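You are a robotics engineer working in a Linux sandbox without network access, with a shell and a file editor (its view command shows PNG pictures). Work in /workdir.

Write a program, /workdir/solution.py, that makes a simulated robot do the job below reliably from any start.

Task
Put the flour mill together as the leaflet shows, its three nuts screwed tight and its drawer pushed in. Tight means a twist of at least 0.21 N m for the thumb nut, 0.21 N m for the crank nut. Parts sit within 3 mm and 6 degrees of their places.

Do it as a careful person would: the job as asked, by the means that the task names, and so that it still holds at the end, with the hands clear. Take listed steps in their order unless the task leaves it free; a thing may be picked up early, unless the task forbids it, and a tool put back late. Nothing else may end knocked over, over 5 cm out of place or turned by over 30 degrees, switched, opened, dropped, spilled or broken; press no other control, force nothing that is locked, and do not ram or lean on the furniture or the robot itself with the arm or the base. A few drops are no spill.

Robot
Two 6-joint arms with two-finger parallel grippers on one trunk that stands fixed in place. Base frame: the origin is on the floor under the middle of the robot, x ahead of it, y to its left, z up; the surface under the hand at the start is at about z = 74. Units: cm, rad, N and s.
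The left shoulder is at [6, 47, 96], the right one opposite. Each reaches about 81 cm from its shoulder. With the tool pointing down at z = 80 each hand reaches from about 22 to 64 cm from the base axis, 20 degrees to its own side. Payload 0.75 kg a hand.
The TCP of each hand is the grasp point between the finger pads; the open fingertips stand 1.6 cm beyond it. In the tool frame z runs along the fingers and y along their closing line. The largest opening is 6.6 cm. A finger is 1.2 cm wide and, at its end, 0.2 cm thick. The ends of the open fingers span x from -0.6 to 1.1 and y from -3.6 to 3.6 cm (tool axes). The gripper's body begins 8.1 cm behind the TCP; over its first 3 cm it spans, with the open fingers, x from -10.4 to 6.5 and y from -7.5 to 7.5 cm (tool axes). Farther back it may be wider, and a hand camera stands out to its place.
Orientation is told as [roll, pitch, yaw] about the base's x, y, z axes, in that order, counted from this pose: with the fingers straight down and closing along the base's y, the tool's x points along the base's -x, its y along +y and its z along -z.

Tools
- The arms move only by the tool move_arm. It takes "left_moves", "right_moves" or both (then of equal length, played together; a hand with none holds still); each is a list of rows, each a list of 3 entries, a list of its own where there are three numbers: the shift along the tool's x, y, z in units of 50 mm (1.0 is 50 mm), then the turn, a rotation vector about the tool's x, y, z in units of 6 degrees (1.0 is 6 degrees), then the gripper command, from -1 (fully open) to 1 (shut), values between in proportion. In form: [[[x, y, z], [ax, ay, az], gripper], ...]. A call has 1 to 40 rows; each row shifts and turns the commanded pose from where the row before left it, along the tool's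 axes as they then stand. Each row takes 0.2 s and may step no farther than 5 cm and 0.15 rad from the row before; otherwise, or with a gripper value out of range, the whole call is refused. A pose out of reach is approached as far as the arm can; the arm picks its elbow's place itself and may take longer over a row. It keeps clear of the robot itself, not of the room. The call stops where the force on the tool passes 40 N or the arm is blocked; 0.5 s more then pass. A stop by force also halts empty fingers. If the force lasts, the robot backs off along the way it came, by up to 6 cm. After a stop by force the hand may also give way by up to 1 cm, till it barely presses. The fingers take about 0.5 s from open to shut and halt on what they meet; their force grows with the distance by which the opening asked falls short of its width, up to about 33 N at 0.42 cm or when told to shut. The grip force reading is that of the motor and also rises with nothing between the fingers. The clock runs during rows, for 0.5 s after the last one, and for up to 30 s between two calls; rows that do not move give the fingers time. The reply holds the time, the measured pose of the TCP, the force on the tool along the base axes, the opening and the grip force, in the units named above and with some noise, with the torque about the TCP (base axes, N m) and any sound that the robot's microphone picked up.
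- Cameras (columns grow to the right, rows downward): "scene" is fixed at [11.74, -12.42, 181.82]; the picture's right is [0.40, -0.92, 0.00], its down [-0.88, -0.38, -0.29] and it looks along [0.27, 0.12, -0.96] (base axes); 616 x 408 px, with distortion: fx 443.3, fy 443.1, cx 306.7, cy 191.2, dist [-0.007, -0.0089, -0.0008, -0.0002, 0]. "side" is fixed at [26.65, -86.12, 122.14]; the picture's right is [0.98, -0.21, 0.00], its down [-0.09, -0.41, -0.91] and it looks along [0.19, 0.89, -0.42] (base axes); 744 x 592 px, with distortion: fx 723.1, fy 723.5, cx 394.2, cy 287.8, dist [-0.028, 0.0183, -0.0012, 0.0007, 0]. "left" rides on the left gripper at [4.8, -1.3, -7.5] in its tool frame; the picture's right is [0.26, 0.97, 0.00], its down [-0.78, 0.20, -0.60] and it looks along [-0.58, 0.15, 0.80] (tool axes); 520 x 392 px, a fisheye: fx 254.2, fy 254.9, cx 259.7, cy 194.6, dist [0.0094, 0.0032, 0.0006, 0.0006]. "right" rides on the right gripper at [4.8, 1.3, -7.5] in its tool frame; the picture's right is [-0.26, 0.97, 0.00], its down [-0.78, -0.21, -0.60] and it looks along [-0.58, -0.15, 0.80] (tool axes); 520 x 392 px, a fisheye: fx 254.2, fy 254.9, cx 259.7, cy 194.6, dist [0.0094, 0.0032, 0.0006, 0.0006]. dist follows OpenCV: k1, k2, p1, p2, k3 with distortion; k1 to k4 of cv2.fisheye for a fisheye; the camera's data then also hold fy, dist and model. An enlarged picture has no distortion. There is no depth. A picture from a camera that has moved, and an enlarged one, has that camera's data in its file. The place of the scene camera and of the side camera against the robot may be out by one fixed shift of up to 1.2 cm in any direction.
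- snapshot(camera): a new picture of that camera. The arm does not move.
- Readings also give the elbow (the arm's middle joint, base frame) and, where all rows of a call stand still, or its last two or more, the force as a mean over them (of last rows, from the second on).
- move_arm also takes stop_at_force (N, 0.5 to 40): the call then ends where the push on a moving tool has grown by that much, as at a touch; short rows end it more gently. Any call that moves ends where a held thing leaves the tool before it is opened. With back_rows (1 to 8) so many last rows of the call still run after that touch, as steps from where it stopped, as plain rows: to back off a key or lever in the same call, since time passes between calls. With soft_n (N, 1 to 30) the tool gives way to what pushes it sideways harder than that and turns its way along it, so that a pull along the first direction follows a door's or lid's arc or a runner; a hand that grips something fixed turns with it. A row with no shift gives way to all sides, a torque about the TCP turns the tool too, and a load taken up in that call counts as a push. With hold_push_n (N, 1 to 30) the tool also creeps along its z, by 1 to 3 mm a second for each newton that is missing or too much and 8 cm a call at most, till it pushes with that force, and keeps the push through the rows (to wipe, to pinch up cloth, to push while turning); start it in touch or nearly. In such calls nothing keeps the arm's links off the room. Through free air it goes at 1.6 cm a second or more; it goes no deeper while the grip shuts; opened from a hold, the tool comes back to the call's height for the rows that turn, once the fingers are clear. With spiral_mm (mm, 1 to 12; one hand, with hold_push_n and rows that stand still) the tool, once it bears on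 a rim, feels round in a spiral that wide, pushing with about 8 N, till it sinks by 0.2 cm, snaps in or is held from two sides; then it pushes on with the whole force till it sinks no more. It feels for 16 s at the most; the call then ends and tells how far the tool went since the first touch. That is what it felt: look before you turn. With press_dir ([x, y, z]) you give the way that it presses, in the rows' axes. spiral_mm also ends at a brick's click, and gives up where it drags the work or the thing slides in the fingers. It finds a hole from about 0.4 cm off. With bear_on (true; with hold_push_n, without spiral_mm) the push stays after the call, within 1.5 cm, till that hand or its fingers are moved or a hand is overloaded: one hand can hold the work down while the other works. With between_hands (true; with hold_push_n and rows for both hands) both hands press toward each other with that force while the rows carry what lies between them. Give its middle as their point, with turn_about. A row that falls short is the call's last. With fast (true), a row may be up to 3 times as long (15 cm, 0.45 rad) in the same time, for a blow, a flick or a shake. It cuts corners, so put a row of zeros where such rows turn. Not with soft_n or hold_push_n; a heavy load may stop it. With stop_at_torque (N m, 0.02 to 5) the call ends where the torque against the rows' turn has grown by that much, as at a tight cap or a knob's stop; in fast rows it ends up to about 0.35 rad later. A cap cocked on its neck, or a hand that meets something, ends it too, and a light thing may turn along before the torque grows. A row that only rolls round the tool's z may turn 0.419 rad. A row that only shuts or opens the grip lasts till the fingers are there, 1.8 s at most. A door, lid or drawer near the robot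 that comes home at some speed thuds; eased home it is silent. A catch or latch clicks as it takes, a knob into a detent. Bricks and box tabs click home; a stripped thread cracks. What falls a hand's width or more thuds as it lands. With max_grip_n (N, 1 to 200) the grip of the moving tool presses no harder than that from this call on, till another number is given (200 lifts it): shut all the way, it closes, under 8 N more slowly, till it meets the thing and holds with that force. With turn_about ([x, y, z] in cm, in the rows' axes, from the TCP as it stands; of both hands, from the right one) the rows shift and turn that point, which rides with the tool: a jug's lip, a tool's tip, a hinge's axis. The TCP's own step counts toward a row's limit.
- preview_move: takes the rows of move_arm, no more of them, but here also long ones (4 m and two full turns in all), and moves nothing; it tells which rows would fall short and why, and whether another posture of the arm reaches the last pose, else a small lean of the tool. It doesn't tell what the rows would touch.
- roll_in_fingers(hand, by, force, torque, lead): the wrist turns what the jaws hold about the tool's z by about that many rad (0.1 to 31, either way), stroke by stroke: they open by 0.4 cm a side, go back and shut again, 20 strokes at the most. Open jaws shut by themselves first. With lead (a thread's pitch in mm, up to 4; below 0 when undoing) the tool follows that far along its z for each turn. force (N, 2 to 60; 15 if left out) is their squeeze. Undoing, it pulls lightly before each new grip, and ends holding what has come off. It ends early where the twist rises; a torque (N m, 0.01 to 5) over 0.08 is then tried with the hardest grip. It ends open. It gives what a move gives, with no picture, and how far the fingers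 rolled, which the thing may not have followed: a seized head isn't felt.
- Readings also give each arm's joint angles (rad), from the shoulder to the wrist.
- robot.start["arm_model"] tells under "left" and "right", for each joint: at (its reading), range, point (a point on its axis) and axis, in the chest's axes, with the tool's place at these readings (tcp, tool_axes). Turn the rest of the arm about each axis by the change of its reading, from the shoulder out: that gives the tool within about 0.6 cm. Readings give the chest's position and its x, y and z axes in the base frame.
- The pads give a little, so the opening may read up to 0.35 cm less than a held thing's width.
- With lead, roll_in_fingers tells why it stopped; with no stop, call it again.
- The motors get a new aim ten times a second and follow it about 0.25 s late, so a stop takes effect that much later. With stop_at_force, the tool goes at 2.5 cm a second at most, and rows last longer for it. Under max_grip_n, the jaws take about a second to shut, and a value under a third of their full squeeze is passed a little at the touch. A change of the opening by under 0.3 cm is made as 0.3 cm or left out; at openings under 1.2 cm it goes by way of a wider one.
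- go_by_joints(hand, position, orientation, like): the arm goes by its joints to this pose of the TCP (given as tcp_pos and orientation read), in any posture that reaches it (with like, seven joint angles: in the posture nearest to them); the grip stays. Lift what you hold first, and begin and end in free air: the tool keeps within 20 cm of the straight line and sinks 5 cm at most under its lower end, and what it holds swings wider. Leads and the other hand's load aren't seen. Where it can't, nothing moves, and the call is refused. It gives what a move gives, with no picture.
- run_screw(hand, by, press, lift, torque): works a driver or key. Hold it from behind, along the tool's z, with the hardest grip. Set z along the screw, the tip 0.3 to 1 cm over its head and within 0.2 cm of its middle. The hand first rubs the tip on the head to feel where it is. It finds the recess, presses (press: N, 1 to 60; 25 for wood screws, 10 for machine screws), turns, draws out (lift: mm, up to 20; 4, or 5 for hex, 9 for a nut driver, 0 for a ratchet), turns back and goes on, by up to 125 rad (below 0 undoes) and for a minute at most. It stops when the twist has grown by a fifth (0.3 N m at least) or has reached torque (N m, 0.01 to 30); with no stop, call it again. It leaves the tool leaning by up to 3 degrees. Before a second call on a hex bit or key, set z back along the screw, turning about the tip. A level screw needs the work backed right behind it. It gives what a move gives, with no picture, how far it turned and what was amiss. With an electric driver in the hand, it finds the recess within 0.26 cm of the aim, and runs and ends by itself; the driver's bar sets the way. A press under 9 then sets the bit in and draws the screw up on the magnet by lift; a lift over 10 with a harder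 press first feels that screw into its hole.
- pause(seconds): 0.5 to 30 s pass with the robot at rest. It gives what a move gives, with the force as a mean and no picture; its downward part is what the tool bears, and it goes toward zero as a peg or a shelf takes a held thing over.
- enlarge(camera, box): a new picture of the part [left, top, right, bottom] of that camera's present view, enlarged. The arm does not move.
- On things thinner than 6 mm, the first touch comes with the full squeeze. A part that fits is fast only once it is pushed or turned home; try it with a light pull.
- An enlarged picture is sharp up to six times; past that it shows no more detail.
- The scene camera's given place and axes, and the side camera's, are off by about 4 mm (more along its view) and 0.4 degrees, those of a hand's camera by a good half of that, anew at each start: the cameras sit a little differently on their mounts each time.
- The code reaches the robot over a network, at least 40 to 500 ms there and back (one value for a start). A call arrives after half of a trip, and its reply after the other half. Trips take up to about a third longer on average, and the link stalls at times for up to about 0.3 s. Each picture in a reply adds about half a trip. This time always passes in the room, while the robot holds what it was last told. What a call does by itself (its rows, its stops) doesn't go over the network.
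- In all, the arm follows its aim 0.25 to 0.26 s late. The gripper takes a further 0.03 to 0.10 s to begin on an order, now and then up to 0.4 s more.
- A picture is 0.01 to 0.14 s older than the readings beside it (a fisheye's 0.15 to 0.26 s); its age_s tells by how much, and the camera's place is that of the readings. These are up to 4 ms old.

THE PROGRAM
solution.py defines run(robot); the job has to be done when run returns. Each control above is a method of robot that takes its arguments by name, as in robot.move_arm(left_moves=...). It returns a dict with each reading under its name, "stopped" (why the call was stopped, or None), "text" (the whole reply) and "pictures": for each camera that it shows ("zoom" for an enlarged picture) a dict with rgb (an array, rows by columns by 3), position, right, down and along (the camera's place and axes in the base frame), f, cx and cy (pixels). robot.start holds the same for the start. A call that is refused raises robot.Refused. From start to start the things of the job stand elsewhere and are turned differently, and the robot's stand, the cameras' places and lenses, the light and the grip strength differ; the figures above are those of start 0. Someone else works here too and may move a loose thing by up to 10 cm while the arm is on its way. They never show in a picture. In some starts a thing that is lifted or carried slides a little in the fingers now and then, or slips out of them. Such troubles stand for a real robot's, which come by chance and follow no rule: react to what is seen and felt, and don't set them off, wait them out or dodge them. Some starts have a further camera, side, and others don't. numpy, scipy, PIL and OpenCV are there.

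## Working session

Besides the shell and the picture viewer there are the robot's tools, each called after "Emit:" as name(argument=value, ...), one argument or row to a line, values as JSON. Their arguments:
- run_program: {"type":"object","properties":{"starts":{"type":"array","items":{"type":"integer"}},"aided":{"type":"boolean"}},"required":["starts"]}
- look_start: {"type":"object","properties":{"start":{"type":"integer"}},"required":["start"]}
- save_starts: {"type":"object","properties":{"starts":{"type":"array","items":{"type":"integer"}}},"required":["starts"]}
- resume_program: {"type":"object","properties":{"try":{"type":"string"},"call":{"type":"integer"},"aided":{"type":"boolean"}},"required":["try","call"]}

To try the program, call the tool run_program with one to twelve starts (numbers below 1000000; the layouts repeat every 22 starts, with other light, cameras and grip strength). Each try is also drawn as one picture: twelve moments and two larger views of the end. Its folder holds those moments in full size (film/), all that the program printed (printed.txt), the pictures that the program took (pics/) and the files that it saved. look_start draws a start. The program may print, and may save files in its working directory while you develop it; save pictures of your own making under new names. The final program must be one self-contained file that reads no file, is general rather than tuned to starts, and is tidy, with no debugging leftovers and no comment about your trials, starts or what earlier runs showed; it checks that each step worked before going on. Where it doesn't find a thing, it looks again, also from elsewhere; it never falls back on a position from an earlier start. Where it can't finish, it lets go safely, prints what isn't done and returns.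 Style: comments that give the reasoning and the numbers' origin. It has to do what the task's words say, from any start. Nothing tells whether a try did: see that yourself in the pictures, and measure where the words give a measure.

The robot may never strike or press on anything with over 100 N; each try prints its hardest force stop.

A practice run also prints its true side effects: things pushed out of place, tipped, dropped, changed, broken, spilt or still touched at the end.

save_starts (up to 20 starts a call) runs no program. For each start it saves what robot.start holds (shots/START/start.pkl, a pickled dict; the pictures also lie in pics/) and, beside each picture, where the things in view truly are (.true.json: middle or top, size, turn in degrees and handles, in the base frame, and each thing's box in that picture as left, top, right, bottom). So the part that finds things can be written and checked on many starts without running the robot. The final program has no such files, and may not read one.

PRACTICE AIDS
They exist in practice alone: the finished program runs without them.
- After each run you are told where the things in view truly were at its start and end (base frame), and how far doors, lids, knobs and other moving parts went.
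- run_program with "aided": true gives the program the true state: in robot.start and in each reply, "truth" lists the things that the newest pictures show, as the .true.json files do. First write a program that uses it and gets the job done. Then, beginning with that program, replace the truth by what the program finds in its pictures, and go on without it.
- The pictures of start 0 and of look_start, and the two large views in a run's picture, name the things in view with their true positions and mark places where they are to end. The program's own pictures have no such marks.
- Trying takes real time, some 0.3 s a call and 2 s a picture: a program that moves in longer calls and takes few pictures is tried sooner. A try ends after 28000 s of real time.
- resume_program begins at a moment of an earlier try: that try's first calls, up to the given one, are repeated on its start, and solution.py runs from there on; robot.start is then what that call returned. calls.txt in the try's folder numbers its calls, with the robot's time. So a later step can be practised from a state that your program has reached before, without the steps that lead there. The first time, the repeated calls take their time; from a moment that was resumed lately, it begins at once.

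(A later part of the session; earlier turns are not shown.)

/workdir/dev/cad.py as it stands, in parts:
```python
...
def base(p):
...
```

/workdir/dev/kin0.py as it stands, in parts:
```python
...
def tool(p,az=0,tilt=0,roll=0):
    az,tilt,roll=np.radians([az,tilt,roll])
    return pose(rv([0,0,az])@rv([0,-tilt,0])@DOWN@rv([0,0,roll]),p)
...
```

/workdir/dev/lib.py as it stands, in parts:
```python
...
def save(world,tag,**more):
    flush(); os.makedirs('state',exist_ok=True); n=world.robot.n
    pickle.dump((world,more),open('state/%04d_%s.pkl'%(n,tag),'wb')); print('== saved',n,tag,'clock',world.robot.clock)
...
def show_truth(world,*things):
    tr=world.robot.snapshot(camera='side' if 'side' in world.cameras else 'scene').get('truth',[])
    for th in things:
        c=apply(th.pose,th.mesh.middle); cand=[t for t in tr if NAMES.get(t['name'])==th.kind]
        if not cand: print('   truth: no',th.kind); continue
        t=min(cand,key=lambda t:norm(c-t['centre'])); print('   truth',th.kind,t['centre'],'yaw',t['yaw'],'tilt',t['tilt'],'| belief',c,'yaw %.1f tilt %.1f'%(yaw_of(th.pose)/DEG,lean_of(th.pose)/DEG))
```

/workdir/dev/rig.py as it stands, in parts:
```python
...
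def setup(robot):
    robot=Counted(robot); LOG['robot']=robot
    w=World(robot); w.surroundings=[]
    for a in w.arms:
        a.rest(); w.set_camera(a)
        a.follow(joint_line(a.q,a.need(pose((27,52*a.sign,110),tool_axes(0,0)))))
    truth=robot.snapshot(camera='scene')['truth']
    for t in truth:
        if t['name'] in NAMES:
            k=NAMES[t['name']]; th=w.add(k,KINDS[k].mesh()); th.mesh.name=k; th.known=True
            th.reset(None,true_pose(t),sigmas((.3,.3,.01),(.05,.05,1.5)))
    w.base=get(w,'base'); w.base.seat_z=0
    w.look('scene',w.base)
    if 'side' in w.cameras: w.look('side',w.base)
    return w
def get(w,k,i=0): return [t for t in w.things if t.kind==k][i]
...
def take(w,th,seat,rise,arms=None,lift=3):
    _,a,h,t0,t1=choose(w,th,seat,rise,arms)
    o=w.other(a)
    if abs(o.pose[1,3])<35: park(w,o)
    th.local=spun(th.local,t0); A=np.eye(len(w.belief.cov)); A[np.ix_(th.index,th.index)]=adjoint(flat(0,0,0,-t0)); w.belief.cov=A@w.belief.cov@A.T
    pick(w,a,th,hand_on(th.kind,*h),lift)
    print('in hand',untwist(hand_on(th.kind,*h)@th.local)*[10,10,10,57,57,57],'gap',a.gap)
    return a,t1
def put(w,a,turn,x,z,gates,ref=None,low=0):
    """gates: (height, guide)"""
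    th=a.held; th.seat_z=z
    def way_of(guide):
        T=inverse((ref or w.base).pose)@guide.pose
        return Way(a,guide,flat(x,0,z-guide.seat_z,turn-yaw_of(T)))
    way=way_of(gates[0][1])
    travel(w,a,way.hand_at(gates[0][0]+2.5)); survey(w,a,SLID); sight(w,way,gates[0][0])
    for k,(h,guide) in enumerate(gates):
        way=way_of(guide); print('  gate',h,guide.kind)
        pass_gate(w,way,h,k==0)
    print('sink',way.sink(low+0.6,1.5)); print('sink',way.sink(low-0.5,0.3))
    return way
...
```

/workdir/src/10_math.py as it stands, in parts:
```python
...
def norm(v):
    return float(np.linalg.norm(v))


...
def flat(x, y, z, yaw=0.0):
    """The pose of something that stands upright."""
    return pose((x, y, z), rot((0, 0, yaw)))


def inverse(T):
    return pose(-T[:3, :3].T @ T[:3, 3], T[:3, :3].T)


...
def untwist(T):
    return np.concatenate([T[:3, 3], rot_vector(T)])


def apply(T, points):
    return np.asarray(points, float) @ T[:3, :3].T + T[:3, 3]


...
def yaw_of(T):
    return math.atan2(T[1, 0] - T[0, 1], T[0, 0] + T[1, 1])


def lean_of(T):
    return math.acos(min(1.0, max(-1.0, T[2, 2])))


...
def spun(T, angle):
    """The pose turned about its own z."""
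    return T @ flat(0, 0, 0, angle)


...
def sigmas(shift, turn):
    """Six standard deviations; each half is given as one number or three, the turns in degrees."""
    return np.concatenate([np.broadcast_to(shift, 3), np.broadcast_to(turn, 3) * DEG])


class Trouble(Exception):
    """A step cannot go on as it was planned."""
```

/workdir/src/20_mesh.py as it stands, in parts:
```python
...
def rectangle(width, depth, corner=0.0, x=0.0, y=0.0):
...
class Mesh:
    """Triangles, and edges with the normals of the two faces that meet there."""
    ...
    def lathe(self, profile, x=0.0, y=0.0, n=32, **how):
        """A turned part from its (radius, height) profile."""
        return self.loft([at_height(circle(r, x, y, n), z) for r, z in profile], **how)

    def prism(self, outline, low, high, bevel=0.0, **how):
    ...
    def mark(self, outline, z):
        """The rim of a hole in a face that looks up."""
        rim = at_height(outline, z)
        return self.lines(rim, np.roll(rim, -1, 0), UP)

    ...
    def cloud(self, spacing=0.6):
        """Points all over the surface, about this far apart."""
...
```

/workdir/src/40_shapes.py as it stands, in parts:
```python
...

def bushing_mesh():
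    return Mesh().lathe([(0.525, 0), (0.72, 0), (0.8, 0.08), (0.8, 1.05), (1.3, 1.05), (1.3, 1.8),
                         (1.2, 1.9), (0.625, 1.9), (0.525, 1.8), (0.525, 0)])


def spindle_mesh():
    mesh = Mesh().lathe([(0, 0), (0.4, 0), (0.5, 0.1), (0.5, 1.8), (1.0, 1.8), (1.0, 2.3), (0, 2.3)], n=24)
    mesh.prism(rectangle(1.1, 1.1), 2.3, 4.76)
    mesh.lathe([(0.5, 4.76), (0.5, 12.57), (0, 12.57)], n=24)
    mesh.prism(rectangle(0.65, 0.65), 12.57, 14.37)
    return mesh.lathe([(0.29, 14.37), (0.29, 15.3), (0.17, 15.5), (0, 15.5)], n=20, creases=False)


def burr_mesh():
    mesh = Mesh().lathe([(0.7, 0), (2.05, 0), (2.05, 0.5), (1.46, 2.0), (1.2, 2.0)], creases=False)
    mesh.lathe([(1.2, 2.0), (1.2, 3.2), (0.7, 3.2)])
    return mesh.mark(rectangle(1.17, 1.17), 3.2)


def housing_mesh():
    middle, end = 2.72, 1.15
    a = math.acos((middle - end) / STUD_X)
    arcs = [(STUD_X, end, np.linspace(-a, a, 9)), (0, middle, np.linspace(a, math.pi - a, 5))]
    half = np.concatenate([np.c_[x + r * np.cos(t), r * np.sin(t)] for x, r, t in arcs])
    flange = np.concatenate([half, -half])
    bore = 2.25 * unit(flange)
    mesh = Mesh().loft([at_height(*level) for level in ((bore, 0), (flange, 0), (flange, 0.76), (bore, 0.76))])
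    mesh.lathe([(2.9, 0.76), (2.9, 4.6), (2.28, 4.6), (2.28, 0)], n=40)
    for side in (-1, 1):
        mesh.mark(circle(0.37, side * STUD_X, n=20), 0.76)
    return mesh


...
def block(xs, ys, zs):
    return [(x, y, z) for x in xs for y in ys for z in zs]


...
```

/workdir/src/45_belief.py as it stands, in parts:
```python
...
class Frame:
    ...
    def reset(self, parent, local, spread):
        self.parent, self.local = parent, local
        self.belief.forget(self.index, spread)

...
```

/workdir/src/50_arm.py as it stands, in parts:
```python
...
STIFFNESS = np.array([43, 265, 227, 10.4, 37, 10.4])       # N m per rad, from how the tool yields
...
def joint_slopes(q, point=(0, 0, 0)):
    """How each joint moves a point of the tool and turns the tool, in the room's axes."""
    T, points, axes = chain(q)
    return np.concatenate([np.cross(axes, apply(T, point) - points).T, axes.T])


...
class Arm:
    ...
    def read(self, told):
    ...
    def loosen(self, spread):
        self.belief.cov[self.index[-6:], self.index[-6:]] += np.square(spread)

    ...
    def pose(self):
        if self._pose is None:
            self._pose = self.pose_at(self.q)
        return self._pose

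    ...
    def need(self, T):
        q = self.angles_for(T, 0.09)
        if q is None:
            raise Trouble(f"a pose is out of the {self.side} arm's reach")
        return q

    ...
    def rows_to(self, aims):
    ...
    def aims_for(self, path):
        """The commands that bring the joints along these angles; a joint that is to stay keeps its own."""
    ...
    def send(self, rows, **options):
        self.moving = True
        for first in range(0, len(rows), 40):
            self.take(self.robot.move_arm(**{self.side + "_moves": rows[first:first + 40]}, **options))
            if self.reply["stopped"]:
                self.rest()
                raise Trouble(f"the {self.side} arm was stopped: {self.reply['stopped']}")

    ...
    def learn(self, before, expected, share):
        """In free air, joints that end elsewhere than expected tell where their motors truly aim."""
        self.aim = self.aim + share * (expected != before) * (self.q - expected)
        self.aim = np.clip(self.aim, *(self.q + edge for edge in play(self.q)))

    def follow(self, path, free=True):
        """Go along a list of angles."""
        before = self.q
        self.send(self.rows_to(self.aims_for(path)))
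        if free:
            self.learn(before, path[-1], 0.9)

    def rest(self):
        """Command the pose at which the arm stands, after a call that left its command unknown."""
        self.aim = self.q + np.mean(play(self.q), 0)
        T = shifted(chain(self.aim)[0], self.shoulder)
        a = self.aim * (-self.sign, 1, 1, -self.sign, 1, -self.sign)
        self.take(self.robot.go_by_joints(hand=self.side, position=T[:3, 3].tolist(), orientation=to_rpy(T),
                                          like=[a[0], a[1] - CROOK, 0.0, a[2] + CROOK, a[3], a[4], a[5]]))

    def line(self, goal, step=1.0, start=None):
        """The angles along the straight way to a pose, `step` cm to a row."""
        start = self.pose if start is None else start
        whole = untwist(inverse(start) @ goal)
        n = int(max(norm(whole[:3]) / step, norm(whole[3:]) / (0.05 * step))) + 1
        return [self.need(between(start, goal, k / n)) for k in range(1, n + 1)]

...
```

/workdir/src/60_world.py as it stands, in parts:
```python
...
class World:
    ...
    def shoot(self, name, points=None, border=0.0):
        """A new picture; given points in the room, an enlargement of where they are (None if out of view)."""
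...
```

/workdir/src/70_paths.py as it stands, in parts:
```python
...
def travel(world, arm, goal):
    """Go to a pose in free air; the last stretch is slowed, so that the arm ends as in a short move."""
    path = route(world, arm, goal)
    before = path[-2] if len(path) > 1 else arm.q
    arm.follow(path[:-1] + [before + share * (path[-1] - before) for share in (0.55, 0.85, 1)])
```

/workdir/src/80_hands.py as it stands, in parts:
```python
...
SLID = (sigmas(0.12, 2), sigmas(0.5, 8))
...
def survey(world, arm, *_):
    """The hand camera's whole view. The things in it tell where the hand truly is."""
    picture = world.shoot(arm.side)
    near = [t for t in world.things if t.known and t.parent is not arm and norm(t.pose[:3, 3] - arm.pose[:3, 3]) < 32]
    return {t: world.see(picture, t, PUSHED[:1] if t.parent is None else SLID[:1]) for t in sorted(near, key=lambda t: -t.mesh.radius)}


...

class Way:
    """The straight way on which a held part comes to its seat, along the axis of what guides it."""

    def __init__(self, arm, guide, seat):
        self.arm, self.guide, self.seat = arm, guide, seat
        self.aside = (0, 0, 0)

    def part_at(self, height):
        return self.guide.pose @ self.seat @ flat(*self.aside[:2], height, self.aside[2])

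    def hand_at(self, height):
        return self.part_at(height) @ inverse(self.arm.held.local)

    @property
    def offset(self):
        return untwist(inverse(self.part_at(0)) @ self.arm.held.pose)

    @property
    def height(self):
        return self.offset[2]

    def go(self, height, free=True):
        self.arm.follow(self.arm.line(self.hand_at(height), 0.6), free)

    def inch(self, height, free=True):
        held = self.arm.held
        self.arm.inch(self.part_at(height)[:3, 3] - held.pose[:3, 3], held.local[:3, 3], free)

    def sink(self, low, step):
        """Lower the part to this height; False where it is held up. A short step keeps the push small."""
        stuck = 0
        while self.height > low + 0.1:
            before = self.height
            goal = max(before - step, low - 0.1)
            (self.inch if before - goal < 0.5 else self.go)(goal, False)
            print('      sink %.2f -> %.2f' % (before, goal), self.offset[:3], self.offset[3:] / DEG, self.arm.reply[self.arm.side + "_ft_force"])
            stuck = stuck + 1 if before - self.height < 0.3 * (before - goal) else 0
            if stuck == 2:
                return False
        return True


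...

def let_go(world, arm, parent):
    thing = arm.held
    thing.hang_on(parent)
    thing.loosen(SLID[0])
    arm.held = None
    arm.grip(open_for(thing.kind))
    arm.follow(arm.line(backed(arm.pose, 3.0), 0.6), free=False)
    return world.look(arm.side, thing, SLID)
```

View /workdir/pics/m4.png

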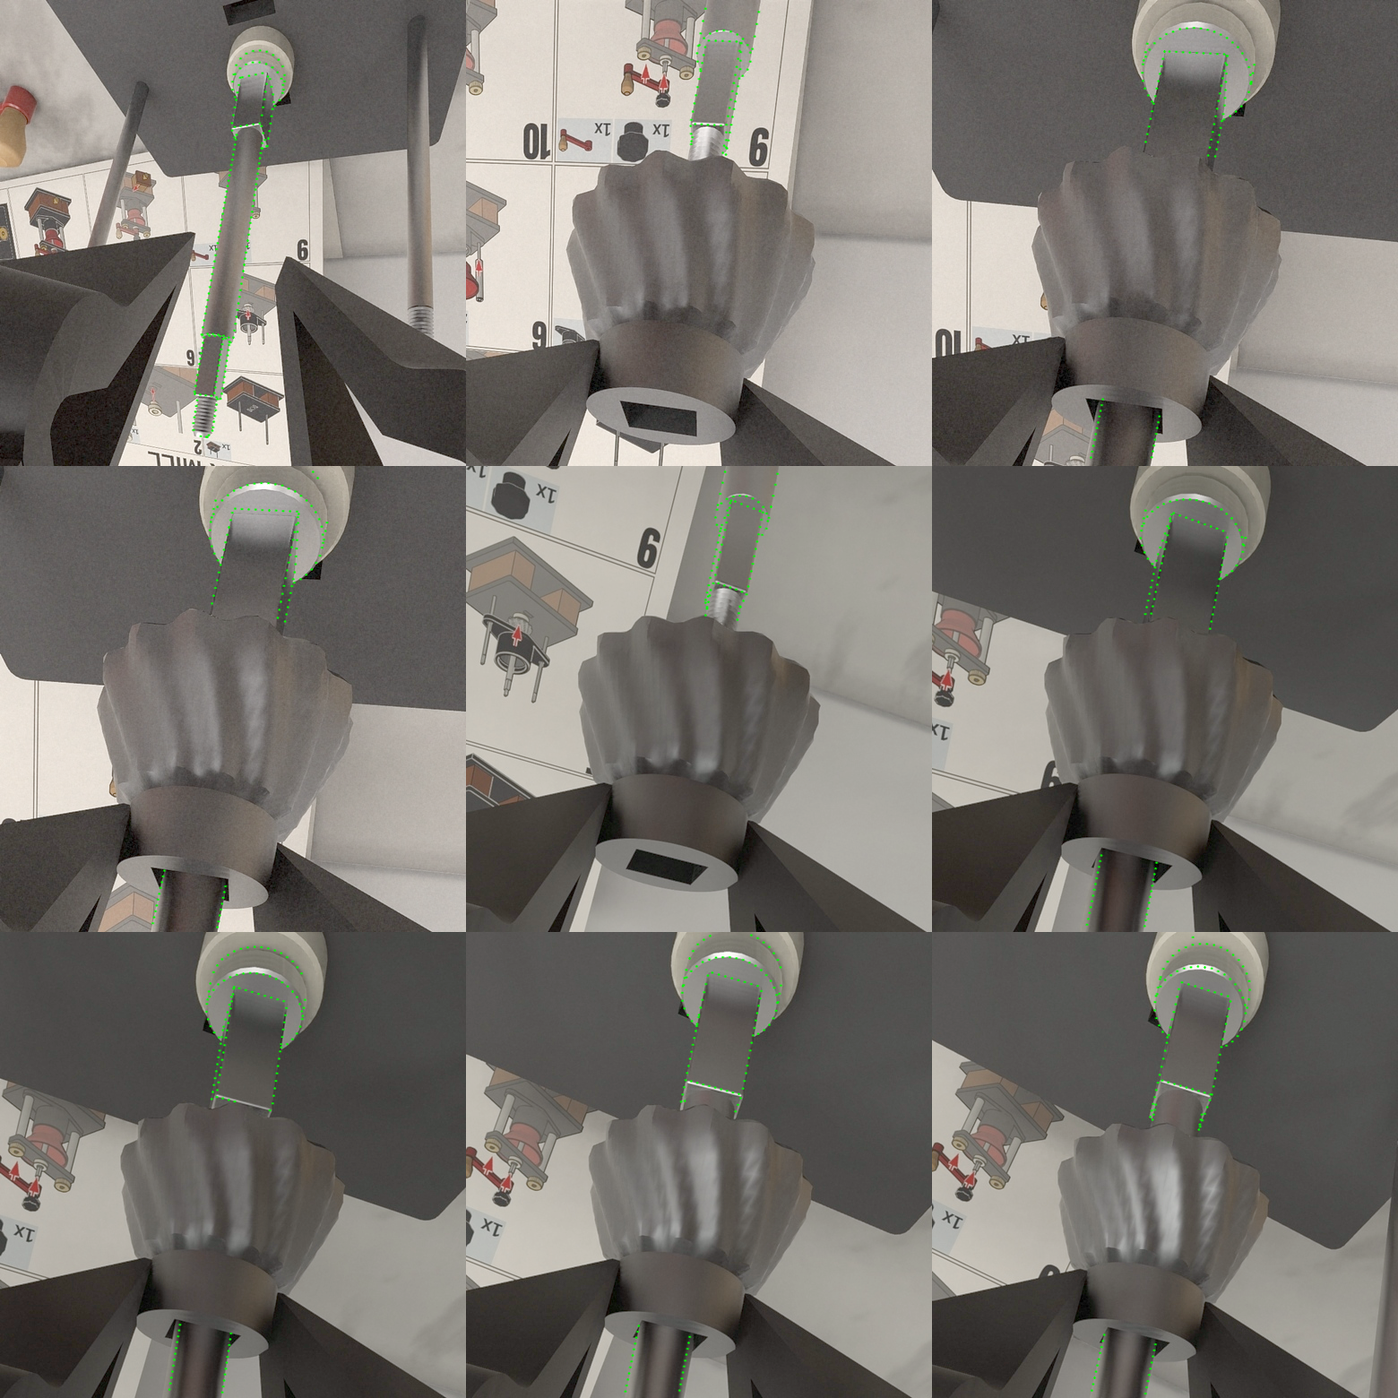

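```bash
cd /workdir; python3 - <<'EOF'
p='src/40_shapes.py'; s=open(p).read()
a=s.index("def bushing_mesh"); b=s.index("def housing_mesh")
s=s[:a]+'''def bushing_mesh():
    return Mesh().lathe([(0.53, 0), (0.745, 0), (0.8, 0.055), (0.8, 1.05), (1.3, 1.05), (1.3, 1.82),
                         (1.22, 1.9), (0.61, 1.9), (0.53, 1.82), (0.53, 0)])


def spindle_mesh():
    mesh = Mesh().lathe([(0, 0), (0.4, 0), (0.5, 0.1), (0.5, 1.8), (1.0, 1.8), (1.0, 2.37), (0, 2.37)], n=24)
    mesh.prism(rectangle(1.1, 1.1), 2.37, 4.8)
    mesh.lathe([(0.495, 4.8), (0.495, 12.6), (0, 12.6)], n=24)
    mesh.prism(rectangle(0.62, 0.62), 12.6, 14.37)
    return mesh.lathe([(0.29, 14.37), (0.29, 15.3), (0.17, 15.5), (0, 15.5)], n=20, creases=False)


def burr_mesh():
    """The cone's flutes are smoothed over."""
    mesh = Mesh().lathe([(0.7, 0), (1.97, 0), (2.08, 0.4), (1.48, 1.93), (1.2, 2.15)], creases=False)
    return mesh.lathe([(1.21, 2.15), (1.2, 2.15), (1.2, 3.2), (0.7, 3.2)]).mark(rectangle(1.165, 1.165), 3.2)


'''+s[b:]
open(p,'w').write(s)
p='src/50_arm.py'; s=open(p).read()
a=s.index("    def follow("); b=s.index("    def rest(")
s=s[:a]+'''    def follow(self, path, free=True, push=None, point=(0, 0, 0)):
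        """Go along a list of angles, and push with this force (N, in the room's axes) at a point of the tool."""
        before, aims = self.q, self.aims_for(path)
        if push is not None:
            aims = [aim + push @ joint_slopes(q, point)[:3] / 100 / STIFFNESS for aim, q in zip(aims, path)]
        self.send(self.rows_to(aims))
        if free:
            self.learn(before, path[-1], 0.9)

'''+s[b:]
open(p,'w').write(s)
p='src/80_hands.py'; s=open(p).read()
a=s.index("class Way:"); b=s.index("def let_go")
s=s[:a]+'''class Way:
    """The straight way on which a held part comes down to its seat, a pose in the base's axes."""

    def __init__(self, world, arm, seat):
        self.world, self.arm, self.held, self.seat = world, arm, arm.held, seat
        self.aside = np.zeros(3)

    def part_at(self, height, aside=0.0):
        x, y, turn = self.aside + aside
        return self.world.base.pose @ self.seat @ flat(x, y, height, turn)

    def hand_at(self, height, aside=0.0):
        return self.part_at(height, aside) @ inverse(self.held.local)

    @property
    def offset(self):
        return untwist(inverse(self.part_at(0)) @ self.held.pose)

    @property
    def height(self):
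        return self.offset[2]

    def along(self, path, free=False, push=0.0):
        self.arm.follow(path, free, -push * self.part_at(0)[:3, 2], self.held.local[:3, 3])

    def go(self, height, free=False, push=0.0):
        self.along(self.arm.line(self.hand_at(height), 0.6), free, push)

    def inch(self, height, free=False):
        if norm(self.offset[3:]) > 1.0 * DEG:  # shifts alone let the hand's tilt drift
            return self.go(height, free)
        self.arm.inch(self.part_at(height)[:3, 3] - self.held.pose[:3, 3], self.held.local[:3, 3], free)

    def sink(self, low, step, most):
        """Lower the part to this height, pushing with up to `most` N; False where it is held up."""
        push = 0.0
        while self.height > low + 0.1:
            before = self.height
            goal = max(before - step, low - 0.15)
            if push or before - goal > 0.5:
                self.go(goal, push=push)
            else:
                self.inch(goal)
            print('      sink %.2f -> %.2f push %.0f' % (before, goal, push), self.offset[:3], self.offset[3:] / DEG, self.arm.reply[self.arm.side + "_ft_force"])
            if before - self.height < 0.3 * (before - goal):
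                if push >= most:
                    return False
                push += 1.5
        return True

    def wiggle(self, reach, turn):
        """Rub the part about on what holds it up; True if it has sunk."""
        before, t = self.height, np.linspace(0, 2 * math.pi, 25)[1:]
        asides = np.c_[reach * np.sin(3 * t), reach * np.sin(4 * t), turn * np.sin(2 * t)]
        self.along([self.arm.need(self.hand_at(before - 0.1, aside)) for aside in asides], push=2.0)
        print('      wiggle', self.offset[:3], self.offset[3:] / DEG)
        return self.height < before - 0.2

    def sight(self, gate):
        """Look at the held part and at the mill, near where they meet."""
        world, held = self.world, self.held
        spots = np.concatenate([apply(held.pose, held.cloud[::5]), apply(self.part_at(gate), block((-1, 1), (-1, 1), (-1, 0)))])
        picture = world.shoot(self.arm.side, spots, 0.6)
        held.loosen(sigmas(0.02, 0.3))
        seen = world.see(picture, held, SLID)
        for thing in [world.base] + [t for t in world.things if t.parent is world.base]:
            world.see(picture, thing)
        return seen


# Where a part is held up again and again, the aim is moved about by a little (cm, cm, rad).
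DITHER = [(0, 0, 0), (0.07, 0, 0.05), (-0.07, 0, -0.05), (0, 0.07, 0), (0, -0.07, 0.09), (0.14, 0, -0.09),
          (-0.14, 0, 0), (0, 0.14, 0.05), (0, -0.14, -0.05)]


def edge_down(way, gate, free):
    """Look from just above a narrow place, and close in on it."""
    way.sight(gate)
    for _ in range(2):
        if way.height > gate + 0.4:
            way.inch(max(way.height - 0.35, gate + 0.2), free)
            print('      over', way.offset[:3], way.offset[3:] / DEG)


def work_down(way, low, step, most):
    """Lower the part to this height. Where it is held up: wiggle it, or lift it, look and try again."""
    for aside in DITHER:
        if way.sink(low, step, most) or way.wiggle(0.15, 0.07) and way.sink(low, step, most):
            way.aside = np.zeros(3)
            return
        stop, way.aside = way.height, np.array(aside)
        print('   blocked at', stop)
        way.go(stop + 1.2)
        way.go(stop + 0.8)
        edge_down(way, stop, False)
    raise Trouble(f"the {way.held.kind} does not go on")


def lower(way, gates, low=0.0):
    """Bring the part down from over its first gate, a height at which its foot meets a narrow place."""
    way.go(gates[0] + 1.0, free=True)
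    for gate in gates:
        print('  gate', gate)
        work_down(way, gate + 0.9, 1.5, 6.0)
        edge_down(way, gate, gate == gates[0])
        work_down(way, gate - 0.3, 0.3, 1.5)
    work_down(way, low + 0.25, 1.5, 6.0)
    way.go(low - 0.1, push=2.0)
    print('   seat', way.offset[:3], way.offset[3:] / DEG)


'''+s[b:]
open(p,'w').write(s)
p='dev/rig.py'; s=open(p).read()
a=s.index("def put(")
s=s[:a]+'''def put(w,a,seat,gates,low=0):
    way=Way(w,a,seat)
    travel(w,a,way.hand_at(gates[0]+2.5)); survey(w,a); way.sight(gates[0])
    lower(way,gates,low); return way
def finish(w,way):
    a=way.arm; th=a.held
    print(let_go(w,a,w.base),'rel',th.local[:3,3],'lean %.1f yaw %.1f'%(lean_of(th.local)/DEG,yaw_of(th.local)/DEG)); show_truth(w,th,w.base)
    th.reset(w.base,flat(*way.seat[:3,3],yaw_of(th.local)),sigmas((.03,.03,.02),(.25,.25,2)))
def stack(w,k,i,x,z,gates,ref=None,lift=3,arms=None):
    th=get(w,k,i); b=w.base; print('#####',k,i)
    seat=flat(x,0,z,yaw_of(get(w,ref).local) if ref else 0)
    a,turn=take(w,th,b.pose@seat,gates[0]+2.5,arms,lift); seat=spun(seat,turn); save(w,'held_'+k.replace(' ',''),seat=seat,side=a.side)
    finish(w,put(w,a,seat,gates)); save(w,k.replace(' ',''))
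CHAIN=[('bushing',1,0,5.75,[1.05]),
 ('spindle',0,0,5.85,[1.8]),
 ('burr',0,0,8.2,[13.15,2.45],'spindle'),
 ('housing',0,0,6.8,[12.2]),
 ('spacer',0,-5.6,7.56,[11.44]),('spacer',1,5.6,7.56,[11.44]),
 ('hopper',0,0,10.72,[10.6,0.68]),
 ('bridge',0,0,16.36,[5.0,2.64]),
 ('bushing',0,0,16.31,[5.04,1.05])]
'''
s=s.replace("    truth=robot.snapshot(camera='scene')['truth']\n","    truth=robot.snapshot(camera='scene')['truth']\n    truth+=[t for t in robot.start['truth'] if t['name'] not in [u['name'] for u in truth]]\n")
open(p,'w').write(s)
EOF
cat > solution.py <<'EOF'
import sys; sys.path.insert(0,'/workdir/dev')
from rig import *
def run(robot):
    w=setup(robot)
    try:
        for step in CHAIN: stack(w,*step)
    except Trouble as t:
        print('TROUBLE',t); save(w,'trouble')
EOF
```

```text
(no output)
```

Emit:
run_program(
  starts=[0,1],
  aided=true,
)

```text
start 0: the program ran to its end; ended at 322 s after 269 calls; force stops 0; side effects: none; picture: runs/026_start0/film.png
truly, at the start (base frame, cm): flour mill base middle [46.5, -2.0, 83.5], turned -92.0 degrees; flour drawer middle [38.0, -36.5, 76.2], turned 87.0 degrees; bushing middle [46.3, 39.1, 76.9], turned -93.0 degrees; bushing middle [46.0, 33.1, 76.9], turned -93.0 degrees; spindle middle [52.5, 22.8, 82.1], turned -93.0 degrees; cone burr middle [45.1, 25.7, 77.6], turned -93.0 degrees; burr housing middle [29.4, -10.7, 76.3], turned -30.0 degrees; hopper middle [39.7, -24.7, 76.6], turned -153.0 degrees; spacer middle [53.8, 38.8, 80.4], turned -93.0 degrees; spacer middle [53.5, 32.8, 80.4], turned -93.0 degrees; bridge bar middle [38.5, 33.5, 77.2], turned -93.0 degrees; crank middle [48.8, -26.3, 76.9], turned 87.0 degrees; thumb nut middle [34.8, 11.6, 74.7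], turned 65.0 degrees; thumb nut middle [30.4, 1.7, 74.7], turned -32.0 degrees; crank nut middle [38.4, 21.5, 77.3], turned 87.0 degrees; mill parts board middle [45.9, 30.1, 76.0], turned -93.0 degrees
truly, at the end (base frame, cm): flour mill base middle [46.5, -2.0, 83.5], turned -92.0 degrees; flour drawer middle [38.0, -36.5, 76.2], turned 87.0 degrees; bushing middle [46.3, 39.1, 76.9], turned -93.0 degrees; spindle middle [46.6, -2.0, 87.6], turned 178.0 degrees; cone burr middle [46.6, -2.0, 83.8], turned 178.0 degrees; burr housing middle [46.6, -1.9, 83.1], turned 88.0 degrees; hopper middle [38.6, -27.4, 76.7], turned -141.0 degrees; spacer middle [46.7, 3.6, 86.0], turned 176.0 degrees; spacer middle [46.3, -7.6, 86.0], turned -180.0 degrees; bridge bar middle [38.5, 33.5, 77.2], turned -93.0 degrees; crank middle [48.8, -26.3, 76.9], turned 87.0 degrees; thumb nut middle [34.8, 11.6, 74.7], turned 65.0 degrees; thumb nut middle [30.4, 1.7, 74.7], turned -32.0 degrees; crank nut middle [38.4, 21.5, 77.3], turned 87.0 degrees; flour mill leaflet middle [64.9, -21.7, 87.3], turned -89.0 degrees; pusher middle [36.1, -63.8, 79.6], turned -90.0 degrees
48 push 0 [-0.09  0.1  11.69] [-0.1   0.15  0.34] [2.8, -4.8, 1.4]
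      sink 11.69 -> 11.39 push 2 [ 0.23  0.13 11.2 ] [ 0.61 -0.37  0.44] [8.2, -16.2, 0.5]
      sink 11.20 -> 9.70 push 0 [-0.13  0.1  10.06] [0.44 0.28 0.32] [0.5, -1.0, 2.4]
      sink 10.06 -> 8.56 push 0 [-0.2   0.06  8.92] [0.28 0.53 0.26] [0.5, -0.7, 1.9]
      sink 8.92 -> 7.42 push 0 [-0.22  0.06  7.78] [0.4  0.45 0.44] [0.2, -0.9, 2.3]
      sink 7.78 -> 6.28 push 0 [-0.26  0.05  6.73] [0.13 0.42 0.53] [0.0, 0.5, 3.1]
      sink 6.73 -> 5.23 push 0 [-0.19  0.07  5.54] [0.33 0.33 0.16] [-2.9, 4.8, -0.3]
      sink 5.54 -> 4.04 push 0 [-0.22  0.04  4.54] [0.46 0.41 0.1 ] [0.4, 0.9, 2.2]
      sink 4.54 -> 3.04 push 0 [-0.18  0.05  3.31] [0.33 0.26 0.07] [-2.1, 6.0, 1.3]
      sink 3.31 -> 1.81 push 0 [-0.22  0.06  2.61] [0.24 0.41 0.59] [-4.2, 5.3, 6.2]
      sink 2.61 -> 1.11 push 0 [-0.21  0.06  1.79] [0.32 0.55 0.47] [-3.5, 2.8, 4.7]
      sink 1.79 -> 0.29 push 0 [-0.19  0.08  0.84] [0.26 0.41 0.42] [-3.3, 3.6, 5.2]
      sink 0.84 -> 0.10 push 0 [-0.19  0.07  0.5 ] [0.23 0.34 0.34] [-4.6, 7.4, 4.2]
      sink 0.50 -> 0.10 push 0 [-0.19  0.07  0.47] [0.23 0.34 0.46] [-4.6, 7.4, 4.3]
      sink 0.47 -> 0.10 push 2 [-0.09  0.06  0.22] [ 0.46 -0.11  0.36] [4.2, -8.3, -2.4]
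   seat [-0.05  0.05  0.04] [ 0.75 -0.28  0.52]
   fit 251 spacer    le f 581 sup 0.74 odd 1.1 n  208 d [-0.7 -0.1 -0.2 -1.   1.6 -0.3] 0.04s
True rel [5.67 0.1  7.58] lean 1.3 yaw -104.8
   truth spacer [46.3, -7.6, 86.0] yaw -180.0 tilt 0 | belief [46.35 -7.71 85.98] yaw 162.9 tilt 1.4
   truth base [46.5, -2.0, 83.5] yaw -92.0 tilt 0 | belief [46.58 -2.05 83.5 ] yaw -92.3 tilt 0.1
== saved 252 spacer clock 295.5
##### hopper 0
choose hopper (np.float64(-1.23), 'right', (180, 30), 300, 315)
   fit 258 base      ri f 254 sup 0.64 odd 1.4 n   38 d [  2.9 -14.7 -12.4   0.2  -3.    3.8] 0.04s
   fit 258 drawer    ri f 254 sup 0.53 odd 1.5 n  388 d [-3.5 -7.2  1.1  0.3  0.3  0.8] 0.03s
   fit 258 crank     ri f 254 sup 0.64 odd 0.9 n   93 d [ 0.5 -0.2  0.1 -0.1  0.2 -0.2] 0.02s
   fit 258 hopper    ri f 254 sup 0.54 odd 2.1 n  508 d [ 0.4 -1.4  0.3  0.2 -0.2 -0.3] 0.03s
   fit 259 hopper    ri f 464 sup 0.79 odd 3.8 n  725 d [0.2 0.  0.8 0.1 0.1 0. ] 0.05s
   fit 262 hopper    ri f 355 sup 0.79 odd 1.6 n  717 d [ 0.7 -0.7  0.4 -0.   0.  -0.1] 0.10s
   fit 269 hopper    ri f 220 sup 0.16 odd 6.2 n  676 d [ 2.1 -0.1 -6.6  1.7 -4.7  0. ] 0.07s
TROUBLE the hopper is not seen in the hand
== saved 269 trouble clock 322.2

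start 1: the program ran to its end; ended at 138 s after 102 calls; force stops 0; side effects: none; picture: runs/026_start1/film.png
truly, at the start (base frame, cm): flour mill base middle [47.1, 3.9, 83.5], turned -89.0 degrees; flour drawer middle [44.0, -38.8, 76.2], turned -135.0 degrees; bushing middle [42.9, 41.7, 76.9], turned -100.0 degrees; bushing middle [41.8, 35.8, 76.9], turned -100.0 degrees; spindle middle [47.0, 24.8, 82.1], turned -100.0 degrees; cone burr middle [40.0, 28.5, 77.6], turned -100.0 degrees; burr housing middle [31.1, -22.8, 76.3], turned -43.0 degrees; hopper middle [31.6, -8.6, 76.6], turned 73.0 degrees; spacer middle [50.2, 40.4, 80.4], turned -100.0 degrees; spacer middle [49.2, 34.5, 80.4], turned -100.0 degrees; bridge bar middle [34.4, 37.2, 77.2], turned -100.0 degrees; crank middle [44.9, -22.5, 76.9], turned 71.0 degrees; thumb nut middle [50.8, -11.6, 74.7], turned 104.0 degrees; thumb nut middle [31.7, 4.8, 74.7], turned 103.0 degrees; crank nut middle [32.8, 25.2, 77.3], turned 80.0 degrees; mill parts board middle [41.3, 32.9, 76.0], turned -100.0 degrees
truly, at the end (base frame, cm): flour mill base middle [47.1, 3.9, 83.5], turned -89.0 degrees; flour drawer middle [44.0, -38.8, 76.2], turned -135.0 degrees; bushing middle [42.9, 41.7, 76.9], turned -100.0 degrees; bushing middle [47.1, 4.0, 80.7], turned -149.0 degrees; spindle middle [47.2, 4.0, 87.6], turned 2.0 degrees; cone burr middle [40.4, 30.6, 77.6], turned -83.0 degrees; burr housing middle [31.1, -22.8, 76.3], turned -43.0 degrees; hopper middle [31.6, -8.6, 76.6], turned 73.0 degrees; spacer middle [50.2, 40.4, 80.4], turned -100.0 degrees; spacer middle [49.2, 34.5, 80.4], turned -100.0 degrees; bridge bar middle [34.4, 37.2, 77.2], turned -100.0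 degrees; crank middle [44.9, -22.5, 76.9], turned 71.0 degrees; thumb nut middle [50.8, -11.6, 74.7], turned 104.0 degrees; thumb nut middle [31.7, 4.8, 74.7], turned 103.0 degrees; crank nut middle [32.8, 25.2, 77.3], turned 80.0 degrees; mill parts board middle [41.3, 32.9, 76.0], turned -100.0 degrees
it 75 base      le f 254 sup 0.75 odd 1.7 n  395 d [ 1.3 -0.2 -0.8  0.  -0.3  0.1] 0.05s
   fit 75 burr      le f 254 sup 0.56 odd 2.1 n   47 d [-1.3  0.5  0.7 -0.   0.1 -0.2] 0.01s
   fit 75 bushing   le f 254 sup 0.75 odd 1.4 n   48 d [ 0.3  0.4  0.1 -0.  -0.   0. ] 0.01s
   fit 76 spindle   le f 254 sup 0.56 odd 0.7 n  395 d [-0.2 -0.1  0.2 -0.2  0.3 -0. ] 0.05s
   fit 76 base      le f 254 sup 0.76 odd 1.4 n  395 d [ 0.2 -0.  -0.2 -0.  -0.   0.1] 0.03s
   fit 76 bushing   le f 254 sup 0.78 odd 0.5 n   53 d [-0.   0.1  0.  -0.  -0.  -0. ] 0.01s
  gate 1.8
   fit 79 spindle   le f 254 sup 0.58 odd 0.5 n  392 d [-0.2 -0.   0.1 -0.1  0.2 -0.2] 0.06s
   fit 79 base      le f 254 sup 0.73 odd 1.1 n  459 d [-0.1  0.1 -0.2  0.  -0.   0.1] 0.04s
   fit 79 bushing   le f 254 sup 0.73 odd 1.1 n   92 d [ 0.   0.1  0.2 -0.   0.  -0. ] 0.01s
      over [-0.07 -0.01  2.29] [ 0.27  0.34 -0.59]
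      over [ 0.07 -0.04  2.06] [ 0.26  0.33 -0.58]
      sink 2.06 -> 1.76 push 0 [0.01 0.06 1.7 ] [ 0.21  0.16 -0.34] [1.1, -4.4, 0.8]
      sink 1.70 -> 1.40 push 0 [-0.01  0.06  1.29] [ 0.27  0.28 -0.28] [-2.0, 2.4, 1.6]
      sink 1.29 -> 0.10 push 0 [0.02 0.08 0.13] [ 0.35 -0.34 -0.19] [0.0, -2.5, 5.0]
   seat [ 0.09 -0.02  0.11] [-0.21  0.27  0.29]
   fit 89 spindle   le f 254 sup 0.63 odd 0.9 n  401 d [-0.6  0.3 -0.2 -0.2  1.5 -0.4] 0.08s
True rel [-0.    0.03  5.94] lean 1.8 yaw 89.9
   truth spindle [47.2, 4.0, 87.6] yaw 2.0 tilt 0 | belief [47.47  3.85 87.69] yaw 0.5 tilt 1.8
   truth base [47.1, 3.9, 83.5] yaw -89.0 tilt 0 | belief [47.21  3.8  83.5 ] yaw -89.3 tilt 0.0
== saved 90 spindle clock 121.3
##### burr 0
choose burr (np.float64(-0.81), 'left', (0, 42), 180, 0)
   fit 94 board     le f 254 sup 0.70 odd 1.5 n  216 d [ 1.4  0.6  0.2  0.1 -0.   0.1] 0.05s
   fit 94 bridge    le f 254 sup 0.61 odd 1.5 n  175 d [-0.7 -0.2  0.1  0.  -0.  -0.1] 0.02s
   fit 94 spacer    le f 254 sup 0.45 odd 0.8 n   45 d [ 0.1  0.3  0.  -0.   0.  -0. ] 0.01s
   fit 94 burr      le f 254 sup 0.70 odd 0.6 n  196 d [ 0.3  0.  -0.  -0.   0.   0. ] 0.02s
   fit 94 crank nut le f 254 sup 0.76 odd 1.5 n  105 d [ 0.6  0.3  0.  -0.   0.  -0.2] 0.01s
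   fit 94 bushing   le f 254 sup 0.61 odd 0.3 n   96 d [-0.   0.   0.1  0.   0.   0. ] 0.01s
   fit 95 burr      le f 846 sup 0.68 odd 2.7 n  261 d [-0.   0.3  0.1 -0.1 -0.   0.2] 0.03s
   fit 98 burr      le f 873 sup 0.66 odd 0.6 n  332 d [ 0.3  0.  -0.  -0.  -0.   0. ] 0.08s
TROUBLE the fingers missed the burr
== saved 102 trouble clock 138.3
```

```bash
cd /workdir; ls; wc -l src/*.py dev/*.py; cat solution.py
```

```text
dev
pics
runs
shots
solution.py
src
start0
   134 src/10_math.py
   109 src/20_mesh.py
   188 src/30_vision.py
   148 src/40_shapes.py
    81 src/45_belief.py
   287 src/50_arm.py
   206 src/60_world.py
   106 src/70_paths.py
    89 src/75_parts.py
   164 src/80_hands.py
     7 dev/an1.py
     9 dev/an2.py
     9 dev/an3.py
    14 dev/an4.py
    11 dev/an5.py
    10 dev/an6.py
    89 dev/cad.py
    75 dev/finger.py
    56 dev/fitcad.py
    51 dev/hid.py
    29 dev/hid2.py
    85 dev/kin0.py
    16 dev/layouts.py
    65 dev/lib.py
    13 dev/meas.py
    11 dev/mont.py
    12 dev/ov1.py
    12 dev/ovm.py
    51 dev/refit.py
    59 dev/rig.py
    60 dev/test_insert1.py
  2256 total
import sys; sys.path.insert(0,'/workdir/dev')
from rig import *
def run(robot):
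    w=setup(robot)
    try:
        for step in CHAIN: stack(w,*step)
    except Trouble as t:
        print('TROUBLE',t); save(w,'trouble')
```

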